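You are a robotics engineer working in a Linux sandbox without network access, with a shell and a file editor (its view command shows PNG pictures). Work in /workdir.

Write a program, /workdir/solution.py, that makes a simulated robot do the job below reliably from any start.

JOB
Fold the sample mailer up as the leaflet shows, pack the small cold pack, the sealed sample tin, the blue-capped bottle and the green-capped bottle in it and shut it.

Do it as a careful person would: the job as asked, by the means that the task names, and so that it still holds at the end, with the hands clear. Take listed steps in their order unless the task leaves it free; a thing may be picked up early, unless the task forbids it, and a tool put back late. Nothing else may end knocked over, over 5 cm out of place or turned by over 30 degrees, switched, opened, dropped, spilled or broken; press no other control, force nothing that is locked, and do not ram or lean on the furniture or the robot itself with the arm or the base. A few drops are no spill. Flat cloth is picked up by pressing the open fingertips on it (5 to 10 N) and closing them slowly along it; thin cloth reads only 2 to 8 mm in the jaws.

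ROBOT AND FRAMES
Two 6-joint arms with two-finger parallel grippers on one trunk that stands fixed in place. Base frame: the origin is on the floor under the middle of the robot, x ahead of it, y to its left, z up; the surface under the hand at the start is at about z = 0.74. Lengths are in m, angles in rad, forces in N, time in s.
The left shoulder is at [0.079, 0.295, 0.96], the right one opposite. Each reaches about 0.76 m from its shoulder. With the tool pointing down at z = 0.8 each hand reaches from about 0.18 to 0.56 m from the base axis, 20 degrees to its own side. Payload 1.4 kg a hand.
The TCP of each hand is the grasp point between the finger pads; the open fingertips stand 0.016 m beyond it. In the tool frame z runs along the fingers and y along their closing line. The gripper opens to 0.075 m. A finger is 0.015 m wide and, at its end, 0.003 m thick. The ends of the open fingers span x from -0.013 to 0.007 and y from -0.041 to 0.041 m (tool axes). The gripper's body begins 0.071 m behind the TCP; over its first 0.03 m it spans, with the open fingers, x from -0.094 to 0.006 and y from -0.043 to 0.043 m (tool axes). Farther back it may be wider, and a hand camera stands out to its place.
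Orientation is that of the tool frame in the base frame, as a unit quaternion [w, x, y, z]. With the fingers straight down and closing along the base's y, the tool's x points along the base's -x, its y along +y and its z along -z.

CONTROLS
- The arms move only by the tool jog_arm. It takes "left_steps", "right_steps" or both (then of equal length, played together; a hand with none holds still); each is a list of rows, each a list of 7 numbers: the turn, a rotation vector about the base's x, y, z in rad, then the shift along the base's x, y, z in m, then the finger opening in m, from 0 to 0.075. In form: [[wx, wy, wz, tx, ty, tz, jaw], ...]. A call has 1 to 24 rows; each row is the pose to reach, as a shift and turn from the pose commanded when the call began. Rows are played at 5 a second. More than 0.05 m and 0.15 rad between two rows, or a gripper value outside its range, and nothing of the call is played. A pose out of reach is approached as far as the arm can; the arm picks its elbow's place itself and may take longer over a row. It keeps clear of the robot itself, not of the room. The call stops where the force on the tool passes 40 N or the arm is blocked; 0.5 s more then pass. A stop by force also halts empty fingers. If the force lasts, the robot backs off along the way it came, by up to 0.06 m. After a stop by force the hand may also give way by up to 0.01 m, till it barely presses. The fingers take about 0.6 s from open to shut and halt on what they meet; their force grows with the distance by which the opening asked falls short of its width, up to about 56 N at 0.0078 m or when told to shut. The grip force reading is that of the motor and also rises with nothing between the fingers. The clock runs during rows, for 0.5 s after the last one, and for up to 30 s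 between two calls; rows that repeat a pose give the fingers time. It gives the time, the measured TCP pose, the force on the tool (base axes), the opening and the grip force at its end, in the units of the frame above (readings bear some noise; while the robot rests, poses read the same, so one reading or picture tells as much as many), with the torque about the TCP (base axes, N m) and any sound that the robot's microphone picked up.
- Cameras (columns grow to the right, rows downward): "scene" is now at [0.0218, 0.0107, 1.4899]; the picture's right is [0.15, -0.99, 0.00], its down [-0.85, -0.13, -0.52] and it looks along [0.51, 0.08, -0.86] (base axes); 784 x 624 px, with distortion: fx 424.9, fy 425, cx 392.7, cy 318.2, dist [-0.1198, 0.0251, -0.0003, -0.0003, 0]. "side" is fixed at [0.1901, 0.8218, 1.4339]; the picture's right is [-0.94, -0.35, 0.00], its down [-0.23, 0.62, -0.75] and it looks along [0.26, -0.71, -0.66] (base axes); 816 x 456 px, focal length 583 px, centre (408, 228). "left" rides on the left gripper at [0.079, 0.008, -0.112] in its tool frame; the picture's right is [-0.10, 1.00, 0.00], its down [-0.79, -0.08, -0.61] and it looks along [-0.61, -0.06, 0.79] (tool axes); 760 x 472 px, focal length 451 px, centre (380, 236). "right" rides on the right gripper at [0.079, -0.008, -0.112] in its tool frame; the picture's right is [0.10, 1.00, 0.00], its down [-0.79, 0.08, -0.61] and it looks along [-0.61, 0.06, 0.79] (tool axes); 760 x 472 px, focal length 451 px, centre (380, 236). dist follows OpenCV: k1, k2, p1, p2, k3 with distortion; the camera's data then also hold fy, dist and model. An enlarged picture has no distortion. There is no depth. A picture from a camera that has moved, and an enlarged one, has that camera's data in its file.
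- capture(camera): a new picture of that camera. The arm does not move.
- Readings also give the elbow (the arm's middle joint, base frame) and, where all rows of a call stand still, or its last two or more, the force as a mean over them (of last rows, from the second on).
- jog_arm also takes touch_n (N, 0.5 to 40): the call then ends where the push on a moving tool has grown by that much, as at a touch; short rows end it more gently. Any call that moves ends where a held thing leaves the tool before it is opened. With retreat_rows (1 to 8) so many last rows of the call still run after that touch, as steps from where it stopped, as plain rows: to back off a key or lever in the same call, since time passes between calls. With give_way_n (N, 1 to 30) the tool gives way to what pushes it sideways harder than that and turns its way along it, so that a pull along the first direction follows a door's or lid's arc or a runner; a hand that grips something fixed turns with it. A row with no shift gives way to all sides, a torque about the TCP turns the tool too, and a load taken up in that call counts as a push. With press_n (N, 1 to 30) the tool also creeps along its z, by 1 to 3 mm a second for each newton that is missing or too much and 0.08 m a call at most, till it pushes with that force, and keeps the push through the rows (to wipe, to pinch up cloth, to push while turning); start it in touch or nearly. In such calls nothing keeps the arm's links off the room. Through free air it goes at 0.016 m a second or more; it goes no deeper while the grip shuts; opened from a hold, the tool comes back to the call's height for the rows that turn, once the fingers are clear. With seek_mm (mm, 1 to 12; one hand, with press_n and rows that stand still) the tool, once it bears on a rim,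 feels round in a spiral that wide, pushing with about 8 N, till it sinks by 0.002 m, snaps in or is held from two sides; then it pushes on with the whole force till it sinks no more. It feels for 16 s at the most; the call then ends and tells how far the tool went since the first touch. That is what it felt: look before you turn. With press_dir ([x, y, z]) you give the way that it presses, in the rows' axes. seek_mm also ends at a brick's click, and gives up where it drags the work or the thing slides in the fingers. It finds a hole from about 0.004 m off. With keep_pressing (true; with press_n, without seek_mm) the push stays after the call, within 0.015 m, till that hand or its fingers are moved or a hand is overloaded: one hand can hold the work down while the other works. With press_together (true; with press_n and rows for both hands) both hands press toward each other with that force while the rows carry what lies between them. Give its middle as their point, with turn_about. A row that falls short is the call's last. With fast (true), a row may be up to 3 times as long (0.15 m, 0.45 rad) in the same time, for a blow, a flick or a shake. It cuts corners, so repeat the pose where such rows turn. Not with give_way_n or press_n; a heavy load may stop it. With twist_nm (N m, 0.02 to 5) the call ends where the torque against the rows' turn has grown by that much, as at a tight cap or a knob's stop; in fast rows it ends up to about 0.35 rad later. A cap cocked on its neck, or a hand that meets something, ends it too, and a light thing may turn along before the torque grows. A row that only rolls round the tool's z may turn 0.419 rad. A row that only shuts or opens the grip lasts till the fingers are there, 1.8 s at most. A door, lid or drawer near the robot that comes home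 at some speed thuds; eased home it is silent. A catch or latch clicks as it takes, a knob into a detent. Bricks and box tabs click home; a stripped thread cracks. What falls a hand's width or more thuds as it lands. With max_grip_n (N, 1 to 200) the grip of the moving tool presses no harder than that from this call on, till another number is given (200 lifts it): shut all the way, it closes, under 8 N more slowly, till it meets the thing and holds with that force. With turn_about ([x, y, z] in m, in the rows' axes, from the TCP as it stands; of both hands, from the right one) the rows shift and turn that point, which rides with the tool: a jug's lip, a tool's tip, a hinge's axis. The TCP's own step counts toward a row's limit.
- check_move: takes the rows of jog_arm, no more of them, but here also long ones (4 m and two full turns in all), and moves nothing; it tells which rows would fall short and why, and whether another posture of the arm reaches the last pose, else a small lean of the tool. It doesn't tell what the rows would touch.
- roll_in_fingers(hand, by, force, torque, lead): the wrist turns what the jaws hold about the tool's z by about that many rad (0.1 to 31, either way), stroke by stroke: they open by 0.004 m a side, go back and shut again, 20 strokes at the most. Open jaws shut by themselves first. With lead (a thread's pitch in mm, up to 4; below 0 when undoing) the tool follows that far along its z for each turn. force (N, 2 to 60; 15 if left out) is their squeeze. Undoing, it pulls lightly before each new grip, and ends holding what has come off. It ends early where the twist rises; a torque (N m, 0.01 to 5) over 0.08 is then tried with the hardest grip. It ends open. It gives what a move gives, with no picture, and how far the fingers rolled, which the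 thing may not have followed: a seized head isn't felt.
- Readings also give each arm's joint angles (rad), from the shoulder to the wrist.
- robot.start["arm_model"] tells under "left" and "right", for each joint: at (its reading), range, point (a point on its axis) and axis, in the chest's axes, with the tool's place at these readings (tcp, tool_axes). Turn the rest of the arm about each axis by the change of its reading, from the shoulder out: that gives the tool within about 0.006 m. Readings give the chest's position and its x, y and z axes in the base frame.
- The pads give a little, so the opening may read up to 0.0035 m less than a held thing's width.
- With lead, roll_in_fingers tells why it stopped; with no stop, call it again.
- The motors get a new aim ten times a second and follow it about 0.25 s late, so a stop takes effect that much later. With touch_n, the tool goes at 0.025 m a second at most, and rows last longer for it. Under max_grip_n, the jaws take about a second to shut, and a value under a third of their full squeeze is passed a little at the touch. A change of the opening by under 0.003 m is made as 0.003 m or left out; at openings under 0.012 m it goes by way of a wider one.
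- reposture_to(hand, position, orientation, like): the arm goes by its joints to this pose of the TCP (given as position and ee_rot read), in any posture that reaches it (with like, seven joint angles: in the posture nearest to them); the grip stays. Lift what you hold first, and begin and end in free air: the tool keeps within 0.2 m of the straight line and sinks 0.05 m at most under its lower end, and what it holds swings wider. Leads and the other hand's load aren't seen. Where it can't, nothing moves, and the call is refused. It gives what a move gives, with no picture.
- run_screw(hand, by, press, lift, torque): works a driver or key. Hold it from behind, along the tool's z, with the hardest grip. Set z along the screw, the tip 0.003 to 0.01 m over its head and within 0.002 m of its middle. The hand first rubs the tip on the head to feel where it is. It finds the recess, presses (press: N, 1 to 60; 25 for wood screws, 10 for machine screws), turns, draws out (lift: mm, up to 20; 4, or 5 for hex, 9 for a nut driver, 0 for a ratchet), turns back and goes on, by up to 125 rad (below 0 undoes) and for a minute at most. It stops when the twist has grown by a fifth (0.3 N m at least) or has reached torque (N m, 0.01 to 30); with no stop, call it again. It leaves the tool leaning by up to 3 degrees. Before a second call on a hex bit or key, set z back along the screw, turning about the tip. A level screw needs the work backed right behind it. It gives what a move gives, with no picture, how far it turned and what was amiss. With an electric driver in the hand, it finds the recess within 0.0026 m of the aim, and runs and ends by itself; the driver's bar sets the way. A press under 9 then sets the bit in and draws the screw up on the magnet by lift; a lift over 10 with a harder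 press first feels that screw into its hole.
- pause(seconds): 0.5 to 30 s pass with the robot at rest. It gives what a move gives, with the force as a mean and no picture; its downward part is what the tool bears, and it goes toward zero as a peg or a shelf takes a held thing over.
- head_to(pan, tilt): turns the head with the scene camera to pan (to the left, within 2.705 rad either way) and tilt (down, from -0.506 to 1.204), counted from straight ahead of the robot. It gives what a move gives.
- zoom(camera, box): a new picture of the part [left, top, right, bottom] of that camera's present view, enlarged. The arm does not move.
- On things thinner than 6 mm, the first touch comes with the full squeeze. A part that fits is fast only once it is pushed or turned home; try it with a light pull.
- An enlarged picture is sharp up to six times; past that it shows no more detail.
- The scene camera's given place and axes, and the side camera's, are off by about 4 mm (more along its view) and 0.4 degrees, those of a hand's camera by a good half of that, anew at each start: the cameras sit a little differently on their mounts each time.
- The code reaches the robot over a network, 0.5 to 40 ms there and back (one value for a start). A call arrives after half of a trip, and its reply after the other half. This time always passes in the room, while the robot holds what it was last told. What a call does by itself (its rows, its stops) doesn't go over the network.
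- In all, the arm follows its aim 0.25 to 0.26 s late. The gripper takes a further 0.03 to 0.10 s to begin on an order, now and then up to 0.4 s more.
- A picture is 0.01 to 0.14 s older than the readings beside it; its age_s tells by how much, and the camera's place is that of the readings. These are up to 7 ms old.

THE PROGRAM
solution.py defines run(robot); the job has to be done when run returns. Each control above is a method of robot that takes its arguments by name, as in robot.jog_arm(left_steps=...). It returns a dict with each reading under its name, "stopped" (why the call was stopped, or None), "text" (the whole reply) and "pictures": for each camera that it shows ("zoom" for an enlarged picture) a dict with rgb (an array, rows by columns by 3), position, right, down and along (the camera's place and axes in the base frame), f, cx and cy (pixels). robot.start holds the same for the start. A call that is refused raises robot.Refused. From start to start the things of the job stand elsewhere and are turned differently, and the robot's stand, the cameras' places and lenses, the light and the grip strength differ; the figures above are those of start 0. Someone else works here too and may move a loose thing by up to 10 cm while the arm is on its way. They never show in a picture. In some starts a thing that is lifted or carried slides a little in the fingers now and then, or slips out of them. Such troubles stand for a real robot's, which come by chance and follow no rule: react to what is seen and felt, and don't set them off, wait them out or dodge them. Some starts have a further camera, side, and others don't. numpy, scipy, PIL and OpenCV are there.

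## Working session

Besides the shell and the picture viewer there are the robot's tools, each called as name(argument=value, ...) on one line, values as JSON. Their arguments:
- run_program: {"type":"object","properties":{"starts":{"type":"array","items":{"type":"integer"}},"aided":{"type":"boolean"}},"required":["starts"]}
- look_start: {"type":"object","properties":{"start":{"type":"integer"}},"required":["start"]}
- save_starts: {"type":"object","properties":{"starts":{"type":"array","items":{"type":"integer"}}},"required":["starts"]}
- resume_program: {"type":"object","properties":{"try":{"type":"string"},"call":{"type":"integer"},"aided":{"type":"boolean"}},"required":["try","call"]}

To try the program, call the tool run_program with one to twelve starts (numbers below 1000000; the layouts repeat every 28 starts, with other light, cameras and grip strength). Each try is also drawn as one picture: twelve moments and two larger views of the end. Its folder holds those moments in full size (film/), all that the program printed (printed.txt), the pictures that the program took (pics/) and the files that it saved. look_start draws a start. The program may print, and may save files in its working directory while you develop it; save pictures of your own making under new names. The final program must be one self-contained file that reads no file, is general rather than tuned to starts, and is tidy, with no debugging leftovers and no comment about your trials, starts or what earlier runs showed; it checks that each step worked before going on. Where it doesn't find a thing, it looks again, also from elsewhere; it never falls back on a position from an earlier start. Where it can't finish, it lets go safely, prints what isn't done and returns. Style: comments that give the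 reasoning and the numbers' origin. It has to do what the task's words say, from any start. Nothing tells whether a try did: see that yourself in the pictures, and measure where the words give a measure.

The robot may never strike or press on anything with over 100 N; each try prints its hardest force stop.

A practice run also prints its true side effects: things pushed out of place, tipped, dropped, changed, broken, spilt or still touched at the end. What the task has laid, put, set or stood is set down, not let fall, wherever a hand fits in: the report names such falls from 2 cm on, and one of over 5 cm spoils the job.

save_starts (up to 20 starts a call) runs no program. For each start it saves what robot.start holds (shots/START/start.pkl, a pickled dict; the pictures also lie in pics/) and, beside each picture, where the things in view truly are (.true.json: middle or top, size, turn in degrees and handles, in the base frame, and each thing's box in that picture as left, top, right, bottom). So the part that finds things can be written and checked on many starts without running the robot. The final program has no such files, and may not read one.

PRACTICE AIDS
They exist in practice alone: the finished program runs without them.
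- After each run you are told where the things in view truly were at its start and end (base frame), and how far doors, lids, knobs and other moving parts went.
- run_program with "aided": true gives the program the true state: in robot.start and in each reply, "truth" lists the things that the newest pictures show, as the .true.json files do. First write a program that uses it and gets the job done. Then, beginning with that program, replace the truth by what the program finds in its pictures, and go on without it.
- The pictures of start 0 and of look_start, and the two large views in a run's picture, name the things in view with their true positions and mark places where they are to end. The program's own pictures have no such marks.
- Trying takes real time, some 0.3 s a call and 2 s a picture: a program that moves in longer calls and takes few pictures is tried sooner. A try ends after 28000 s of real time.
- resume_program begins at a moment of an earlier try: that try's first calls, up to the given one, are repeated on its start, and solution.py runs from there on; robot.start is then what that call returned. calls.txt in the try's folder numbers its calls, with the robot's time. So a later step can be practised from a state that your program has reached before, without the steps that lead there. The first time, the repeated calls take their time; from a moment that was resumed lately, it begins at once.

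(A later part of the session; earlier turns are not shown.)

```bash
cd /workdir; ls; ls dev dev/old; wc -l dev/*.py solution.py
```

```text
__pycache__
dev
pics
runs
shots
solution.py
start0
dev:
blank.py
build.sh
core.py
core_070.py
core_073.py
core_075.py
dbg.py
dry.py
dryall.sh
e_cal.py
e_head.py
e_job.py
ed.py
final.sh
geo.py
job.py
job_065.py
job_068.py
job_070.py
job_073.py
job_075.py
lg.sh
lib0.py
looks.py
model.py
mont.py
names.py
off.py
offj.py
ol.py
old
packstat.py
pics.py
pnp.py
refit.py
see.py
seq.sh
sumlog.py
x.py
x1.py
x2.py
x3.py

dev/old:
blank.py
core.py
core_081.py
final_0350.py
final_0445.py
job.py
job_081.py
model.py
model_081.py
see.py
see_081.py
solution_pre_tidy.py
    77 dev/blank.py
   421 dev/core.py
   353 dev/core_070.py
   369 dev/core_073.py
   369 dev/core_075.py
    25 dev/dbg.py
    69 dev/dry.py
    15 dev/e_cal.py
    52 dev/e_head.py
    61 dev/e_job.py
    11 dev/ed.py
    72 dev/geo.py
  1212 dev/job.py
   518 dev/job_065.py
   918 dev/job_068.py
  1013 dev/job_070.py
  1063 dev/job_073.py
  1089 dev/job_075.py
    74 dev/lib0.py
    22 dev/looks.py
   175 dev/model.py
    14 dev/mont.py
    21 dev/names.py
    18 dev/off.py
     9 dev/offj.py
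    18 dev/ol.py
    15 dev/packstat.py
     9 dev/pics.py
    48 dev/pnp.py
    17 dev/refit.py
   249 dev/see.py
    22 dev/sumlog.py
     4 dev/x.py
     4 dev/x1.py
    12 dev/x2.py
    13 dev/x3.py
  1958 solution.py
 10409 total
```

```bash
cd /workdir; cat dev/core.py
```

```text
"""Fold a roll-end mailer from its flat blank, pack four things in it and shut it.

1. The head finds the blank. Each hand camera looks at it from several sides, which calibrates that arm.
2. Things that lie in the way are set aside, and the blank is turned across the table, so that one hand can hold
   it down while the other folds toward it.
3. The leaflet's steps follow: front and back walls, ears, side walls; then the packing; then flap, wings and lid.

Card springs back, so each crease is bent well past its angle and held there for a while. After each go the hands
move out of the view, a model of the mailer is fitted to a new picture, and the step is repeated if it fell short.

Units: poses are in m in the base frame. Points of the mailer are in mm in its own frame (origin in the middle of
its floor, x toward the lid, y to the left, z up). Angles of panels and leans of the hands are in degrees.
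"""
import itertools
import re
from contextlib import suppress
from functools import partial

import cv2
import numpy as np
from scipy.spatial import cKDTree
from scipy.spatial.transform import Rotation

TABLE = 0.74                        # height of the table's top
BOARD = 0.003                       # thickness of the card
SIDE = {'left': 1, 'right': -1}     # the sign of y on each arm's side
UP = np.array([0.0, 0.0, 1.0])
DOWN = np.diag([-1.0, 1.0, -1.0])   # the tool's axes with the fingers straight down, closing along y


class Failed(Exception):
    """A step that can't be done."""


class Stopped(Failed):
    """A go at a step that ended early; another go may succeed."""


# ---------------------------------------------------------------------------------------------------------- geometry

def rot(w):
    return cv2.Rodrigues(np.asarray(w, float))[0]


def rotvec(R):
    return Rotation.from_matrix(R).as_rotvec()


def rx(degrees):
    return rot([np.radians(degrees), 0, 0])


def ry(degrees):
    return rot([0, np.radians(degrees), 0])


def rz(degrees):
    return rot([0, 0, np.radians(degrees)])


def from_quat(q):
    return Rotation.from_quat([q[1], q[2], q[3], q[0]]).as_matrix()


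def to_quat(R):
    x, y, z, w = Rotation.from_matrix(R).as_quat().tolist()
    return [w, x, y, z]


def unit(v):
    v = np.asarray(v, float)
    return v / np.linalg.norm(v, axis=-1, keepdims=True)


def orthonormal(M):
    u, _, v = np.linalg.svd(M)
    return u @ v


def rectangle(x0, x1, half):
    return [(x0, -half), (x1, -half), (x1, half), (x0, half)]


def circle(r):
    return [(r * np.cos(a), r * np.sin(a)) for a in np.linspace(0, 2 * np.pi, 20, endpoint=False)]


def climb(score, x, steps, rounds):
    """Pattern search from x for the top of score, with steps that are halved each round; gives the top and its x."""
    x, best = np.array(x, float), score(x)
    for k in range(rounds):
        for _ in range(12):
            before = best
            for step in np.diag(steps)[np.nonzero(steps)] / 2 ** k:
                for d in (step, -step):
                    while (value := score(x + d)) > best:
                        x, best = x + d, value
            if best == before:
                break
    return best, x


# -------------------------------------------------------------------------------------------------------------- arms

JOINTS = [0, 1, 3, 4, 5, 6]         # the third of the seven readings is no joint; it is always 0
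TIP = np.array([0.0, 0.0, 0.016])   # the fingertips, from the TCP; all poses below are those of the shut fingertips
# Friction holds each joint back by this much (rad), and a torque bends it by 1 rad per so many N m.
DEAD_BAND = np.array([0.0045, 0.016, 0.010, 0.008, 0.008, 0.007])
STIFFNESS = np.array([80.0, 80.0, 80.0, 10.0, 10.0, 10.0])
# What an arm's calibration holds, by its likely size: six joint offsets (2 degrees each), shift and turn of the
# arm's base, shift and turn of the hand camera on its mount, and the sag of the three joints that bear the weight.
CAL_SIZES = np.array([0.03] * 6 + [0.015] * 3 + [0.008] * 3 + [0.003] * 3 + [0.005] * 3 + [0.006] * 3)
# Points of the hand, from its fingertips: the middle of the palm's edge, and the parts that stand out most
# (the camera and the open fingers' roots, each with a radius).
PALM = np.array([0.006, 0, -0.087])
BULK = np.array([(0.085, 0, -0.138, 0.02), (-0.097, 0.063, -0.075, 0), (-0.097, -0.063, -0.075, 0)])
# This far back from a grasp, the hand camera has the whole thing in view ahead of the fingers.
HOVER = np.array([0.01, 0, -0.06])


class Arm:
    """One arm: its calibrated kinematics, its last readings, and what it has last been told."""

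    def __init__(self, name, start):
        model, chest = start['arm_model'][name], np.array(start['chest position'])
        self.name, self.side = name, SIDE[name]
        self.q0 = np.array(model['at'])[JOINTS]
        self.limits = np.array(model['range'])[JOINTS]
        self.points = np.array(model['point'])[JOINTS] + chest
        self.axes = unit(np.array(model['axis'])[JOINTS])
        self.p0 = np.array(model['tcp']) + chest
        self.R0 = orthonormal(np.array(model['tool_axes']).T)
        self.cal, self.sights = np.zeros(len(CAL_SIZES)), []
        self.read(start)
        self.cmd = self.p_read, self.R_read     # the pose that the robot has been told
        self.unsure = False                     # whether the robot has changed that pose by itself
        self.lag = np.zeros(6)                  # the joints' lead over their friction
        self.bias = np.zeros(6)                 # their further lead, learnt from where they have got to
        self.jaw, self.load = 0.075, None
        self.aim_here()

    def read(self, reply):
        self.q = np.array(reply[self.name + '_joint angles'])[JOINTS]
        self.p_read = np.array(reply[self.name + '_position'])
        self.R_read = from_quat(reply[self.name + '_ee_rot'])
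        self.width = reply[self.name + '_gripper_width']
        self.force = np.array(reply[self.name + '_wrist_force'])  #dev

    def aim_here(self):
        """Drop what was planned, so that the next move begins where the hand is."""
        self.q_aim, self.aim, self.push = self.q.copy(), self.pose(), np.zeros(6)

    def chain(self, q):
        """The TCP's pose by the maker's model, and each joint's axis and point."""
        R, t = np.eye(3), np.zeros(3)
        axes, points = np.empty((6, 3)), np.empty((6, 3))
        for i in range(6):
            axes[i], points[i] = R @ self.axes[i], R @ self.points[i] + t
            R = R @ rot(self.axes[i] * (q[i] - self.q0[i]))
            t = points[i] - R @ self.points[i]
        return R @ self.p0 + t, R @ self.R0, axes, points

    def tip(self, q, cal=None):
        """The true pose of the shut fingertips at the readings q, and its Jacobian."""
        cal = self.cal if cal is None else cal
        p, R, axes, points = self.chain(q + cal[:6])
        weight_at = p + R @ [-0.04, 0, -0.11]
        p = p + R @ TIP
        J = np.r_[np.cross(axes, p - points).T, axes.T]
        # A joint sags in proportion to the lever of the hand's weight, counted in tenths of a metre.
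        levers = -10 * (weight_at - points[1:4]) @ np.cross(axes[1], -UP)
        sag = J[:, 1:4] @ (cal[18:] * levers)
        B = rot(cal[9:12])
        return self.points[0] + cal[6:9] + B @ (p + sag[:3] - self.points[0]), B @ rot(sag[3:]) @ R, J

    def pose(self):
        return self.tip(self.q)[:2]

    def solve(self, p, R, q=None):
        """Joint readings near q that put the fingertips at p, R, and the miss (0.1 m counts as much as 1 rad)."""
        q = (self.q_aim if q is None else q).copy()
        # The joints stay off their ends and the elbow stays bent, so that the arm keeps its posture.
        low, high = self.limits[:, 0] + 0.06, self.limits[:, 1] - 0.06
        low[2] = 0.55
        for _ in range(40):
            x, Q, J = self.tip(q)
            e = np.r_[p - x, 0.1 * cv2.Rodrigues(R @ Q.T)[0].ravel()]
            if np.linalg.norm(e) < 1e-4:
                break
            J[3:] *= 0.1
            g = J.T @ e
            J[:, ((q <= low) & (g < 0)) | ((q >= high) & (g > 0))] = 0
            d = np.linalg.solve(J.T @ J + 2e-5 * np.eye(6), J.T @ e)
            if np.abs(d).max() < 1e-4:
                break
            q = np.clip(q + d * min(1, 0.4 / np.abs(d).max()), low, high)
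        return q, np.linalg.norm(e)

    def distance(self, points):
        """How far points are from the shoulder's upright axis."""
        return np.linalg.norm(points[..., :2] - self.points[0][:2], axis=-1)

    def bearing(self, p):
        """The direction from the shoulder to p, in degrees."""
        return np.degrees(np.arctan2(*(p - self.points[0])[1::-1]))

    def holds(self, item):
        # The pads give by up to 3.5 mm.
        return abs(self.width - item.width) < 0.005

    def reaches(self, p, R):
        """Whether the pose can be had, with the elbow bent enough to leave room for corrections."""
        q, miss = self.solve(p, R, np.array([0.0, 0.6, 1.5, 0.5, 1.57, 0.0]))
        p, R = self.chain(q)[:2]
        # The plate that the arms stand on ends at x = 0.153, z = 0.893; the hand has to stay 2 cm off it.
        x, _, z = (p + (TIP + BULK[:, :3]) @ R.T).T - BULK[:, 3]
        return miss < 0.001 and q[2] > 0.75 and not ((x < 0.173) & (z < 0.913)).any()

    def can_grasp(self, p, R):
        return all(self.reaches(x, R) for x in (p, p + 0.05 * UP, p + R @ HOVER + 0.012 * UP))

    def mount(self, view):
        """The hand camera's stated pose in the frame of the fingertips."""
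        return self.R_read.T @ (view.c - self.p_read) - TIP, self.R_read.T @ view.R

    def camera(self, mount, q, cal=None):
        """The hand camera's true pose at the readings q."""
        cal = self.cal if cal is None else cal
        p, R, _ = self.tip(q, cal)
        return p + R @ (mount[0] + cal[12:15]), R @ rot(cal[15:18]) @ mount[1]

    def calibrate(self):
        """Fit the calibration to the camera poses that the sights have shown; a stray sight loses its weight."""
        def errors(cal):
            rows = []
            for q, mount, c, R, weight in self.sights:
                c1, R1 = self.camera(mount, q, cal)
                rows.append(weight @ np.r_[c1 - c, cv2.Rodrigues(R1 @ R.T)[0].ravel()])
            return np.array(rows)
        n = len(self.cal)
        for k in range(4):
            e = errors(self.cal)
            w = 1 / np.sqrt(1 + (e * e).sum(1) / 12) if k else np.ones(len(e))
            J = np.stack([(errors(self.cal + d) - e) / 1e-5 for d in 1e-5 * np.eye(n)], -1)
            J = (J * w[:, None, None]).reshape(-1, n)
            self.cal -= np.linalg.solve(J.T @ J + np.diag(CAL_SIZES ** -2.0),
                                        J.T @ (e * w[:, None]).ravel() + self.cal / CAL_SIZES ** 2)
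        self.aim_here()

    def command(self, p, R, push):
        """The pose to command so that the soft arm takes the fingertips to p, R and pushes there (force, torque)."""
        q = self.solve(p, R)[0]
        self.miss = max(getattr(self, 'miss', 0), self.solve(p, R, q)[1])  #dev
        # Each joint is led by its dead band in the direction in which it moves.
        self.lag = np.clip(self.lag + 4 * (q - self.q_aim), -DEAD_BAND, DEAD_BAND)
        self.q_aim, self.aim = q, (p, R)
        q = q + self.lag + self.bias + self.tip(q)[2].T @ push / STIFFNESS
        return self.chain(np.clip(q, self.limits[:, 0] + 0.02, self.limits[:, 1] - 0.02))[:2]


class Rig:
    """The robot's controls, in terms of true fingertip poses.

    A path is a list of points (position, rotation, jaw opening, push). What is None or left out stays as it is,
    except the push (a force, or a force and a torque), which then falls to zero.
    """

    def __init__(self, robot):
        self.robot = robot
        self.reply = robot.start  #dev
        self.left, self.right = self.arms = [Arm(name, robot.start) for name in SIDE]
        self.clicks = 0

    def other(self, arm):
        return self.right if arm is self.left else self.left

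    def call(self, control, **arguments):
        try:
            reply = getattr(self.robot, control)(**arguments)
        except self.robot.Refused as refusal:
            self.stop(refusal)
        self.reply = reply  #dev
        for arm in self.arms:
            arm.read(reply)
        self.clicks += sum(line.count('click') for line in reply['text'].split('\n') if line.startswith('heard'))
        for line in reply['text'].split('\n'):  #dev
            if line and not line.startswith(('left_', 'right_', 'time', 'chest', 'head', 'left joints', 'right joints', 'stops so far')):  #dev
                print('  reply:', line)  #dev
        return reply

    def capture(self, camera):
        return self.robot.capture(camera=camera)['pictures'][camera]

    def zoom(self, box):
        return self.robot.zoom(camera='scene', box=box)['pictures']['zoom']

    def pause(self, seconds):
        self.call('pause', seconds=seconds)

    def stop(self, why):
        for arm in self.arms:
            arm.aim_here()
        raise Stopped(why)

    def move(self, paths, speed=0.15, hold=0, **options):
        """paths: {arm: path}; the arms reach their n-th points together and stay at the last for hold rows."""
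        rows = {a: [] for a in paths}
        for k in range(max(len(path) for path in paths.values())):
            legs, n = {}, 1
            for a, path in paths.items():
                p, R, jaw, push = (*path[min(k, len(path) - 1)], None, None, None)[:4]
                p0, R0 = a.aim
                shift = np.zeros(3) if p is None else p - p0
                turn = np.zeros(3) if R is None else rotvec(R @ R0.T)
                push = np.r_[[] if push is None else push, np.zeros(6)][:6]
                jaw = a.jaw if jaw is None else jaw
                # Under 12 mm the gripper makes each change by way of a wider opening, so it is told in one step.
                legs[a] = p0, shift, R0, turn, a.jaw if min(jaw, a.jaw) >= 0.012 else jaw, jaw, a.push, push
                # A row lasts 0.2 s; it turns by 0.11 rad, pushes 3 N more and opens by 12.5 mm at the most.
                n = max(n, np.linalg.norm(shift) / (0.2 * speed), np.linalg.norm(turn) / 0.11,
                        np.linalg.norm(push - a.push) / 3, abs(jaw - a.jaw) / 0.0125)
            n = int(np.ceil(n - 1e-6))
            for a, (p0, shift, R0, turn, jaw0, jaw, push0, push) in legs.items():
                for t in np.arange(1, n + 1) / n:
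                    pose = a.command(p0 + t * shift, rot(t * turn) @ R0, push0 + t * (push - push0))
                    rows[a].append((*pose, jaw0 + t * (jaw - jaw0)))
                a.jaw, a.push = jaw, push
        for a in rows:  #dev
            if a.miss > 0.008: print('  miss', a.name, round(a.miss, 3), a.q_aim.round(2))  #dev
            a.miss = 0  #dev
        self.play({a: part + part[-1:] * hold for a, part in rows.items()}, **options)

    def play(self, rows, **options):
        """Send rows of commanded poses, cut to the steps (0.05 m, 0.15 rad) and the 24 rows that a call takes."""
        fine, last = {a: [] for a in rows}, {a: a.cmd for a in rows}
        for together in zip(*rows.values()):
            legs = [(a, p - last[a][0], rotvec(R @ last[a][1].T), jaw) for a, (p, R, jaw) in zip(rows, together)]
            n = int(max(max(np.linalg.norm(t) / 0.049, np.linalg.norm(w) / 0.147) for _, t, w, _ in legs)) + 1
            for a, t, w, jaw in legs:
                fine[a] += [(last[a][0] + t * i / n, rot(w * i / n) @ last[a][1], jaw) for i in range(1, n + 1)]
                last[a] = fine[a][-1][:2]
        for k in range(0, len(next(iter(fine.values()))), 24):
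            steps = {a.name + '_steps': [np.r_[rotvec(R @ a.cmd[1].T), p - a.cmd[0], np.clip(jaw, 0, 0.075)].tolist()
                                         for p, R, jaw in fine[a][k:k + 24]] for a in rows}
            reply = self.call('jog_arm', **steps, **options)
            for a in rows:
                a.cmd = fine[a][k:k + 24][-1][:2]
                a.unsure |= 'out of reach' in reply['text']
            short = max(map(float, re.findall(r'short by ([\d.]+) m', reply['text'])), default=0)
            if reply['stopped'] or short >= 0.01:
                print('  stopped:', [(a.q.round(2), a.force) for a in rows])  #dev
                played = k + self.recover(reply, rows)
                self.play({a: fine[a][played:] or fine[a][-1:] for a in rows}, **options)
                return

    def recover(self, reply, moving):
        """After a call that ended early: raise Stopped, or give the number of rows played if the move can go on."""
        waiting = {a: a.cmd for a in self.arms if a not in moving}
        # After a stop the robot takes the measured poses of both hands for the commanded ones.
        for a in self.arms if reply['stopped'] else moving:
            a.cmd, a.unsure = (a.p_read, a.R_read), True
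        # A panel that slides out from between the fingers while it is folded is no loss.
        lost = re.search(r'row (\d+) \((\w+) hand\): the held thing left', reply['text'])
        if not lost or any(a.load for a in self.arms if a.name == lost[2]):
            self.stop(reply['stopped'] or 'a pose is out of reach')
        # The other hand takes up its push again, gently.
        for a, (p, R) in waiting.items():
            shift, turn = p - a.p_read, rotvec(R @ a.R_read.T)
            self.play({a: [(a.p_read + t * shift, rot(t * turn) @ a.R_read, a.jaw) for t in np.linspace(0.125, 1, 8)]})
        return int(lost[1])

    def reposture(self, arm):
        """The one move that is given in absolute terms: after it the commanded pose is known for sure."""
        p, R = arm.chain(arm.q_aim)[:2]
        self.call('reposture_to', hand=arm.name, position=p.tolist(), orientation=to_quat(R),
                  like=np.insert(arm.q_aim, 2, 0).tolist())
        arm.cmd, arm.unsure = (p, R), False

    def go(self, arm, p=None, R=None, jaw=None, push=None, **options):
        self.move({arm: [(p, R, jaw, push)]}, **options)

    def grip(self, arm, rows, force=200):
        """Shut the fingers where they are, with at most this force; 200 N is no limit."""
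        arm.jaw = 0
        self.go(arm, push=arm.push, hold=rows, max_grip_n=force)

    def settle(self, *arms, within=0.0015):
        """Creep up on the aim: each joint that is off gets the full lead over its friction, and then some more."""
        for _ in range(3):
            off = [a for a in arms if np.linalg.norm(a.pose()[0] - a.aim[0]) > within]
            if not off:
                return
            for a in off:
                e = a.q_aim - a.q
                lead = np.where(np.abs(e) > 0.0015, np.sign(e) * DEAD_BAND, a.lag)
                had_it = lead * a.lag > 0.5 * DEAD_BAND ** 2
                a.bias = np.clip(a.bias + np.where(had_it, 0.8, 0.4) * e, -0.06, 0.06)
                a.lag = lead
            self.move({a: [(None, None, None, a.push)] for a in off}, hold=1)

    def track(self, arm, path, speed):
        """Follow a path point by point and lean into what holds the hand back (by 0.06 rad a joint at most)."""
        for point in path:
            self.move({arm: [point]}, speed)
            arm.bias = np.clip(arm.bias + 0.6 * (arm.q_aim - arm.q), -0.06, 0.06)


def wrench(force, lever):
    """A push of this force that acts at a lever from the fingertips."""
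    return np.r_[force, np.cross(lever, force)]


def lean(arm, out=0, back=0, yaw=0):
    """Fingers down, rolled by yaw (at 90 they close along x); the hand leans out to its side and toward the robot."""
    return ry(-back) @ rx(-arm.side * out) @ rz(-arm.side * yaw) @ DOWN


def facing(away, out, back=0):
    """Fingers that close along the level direction away, the hand leaning that way and toward the robot."""
    s = np.sign(away[1])
    return rz(np.degrees(np.arctan2(-s * away[0], s * away[1]))) @ ry(-back) @ rx(-s * out) @ DOWN
```

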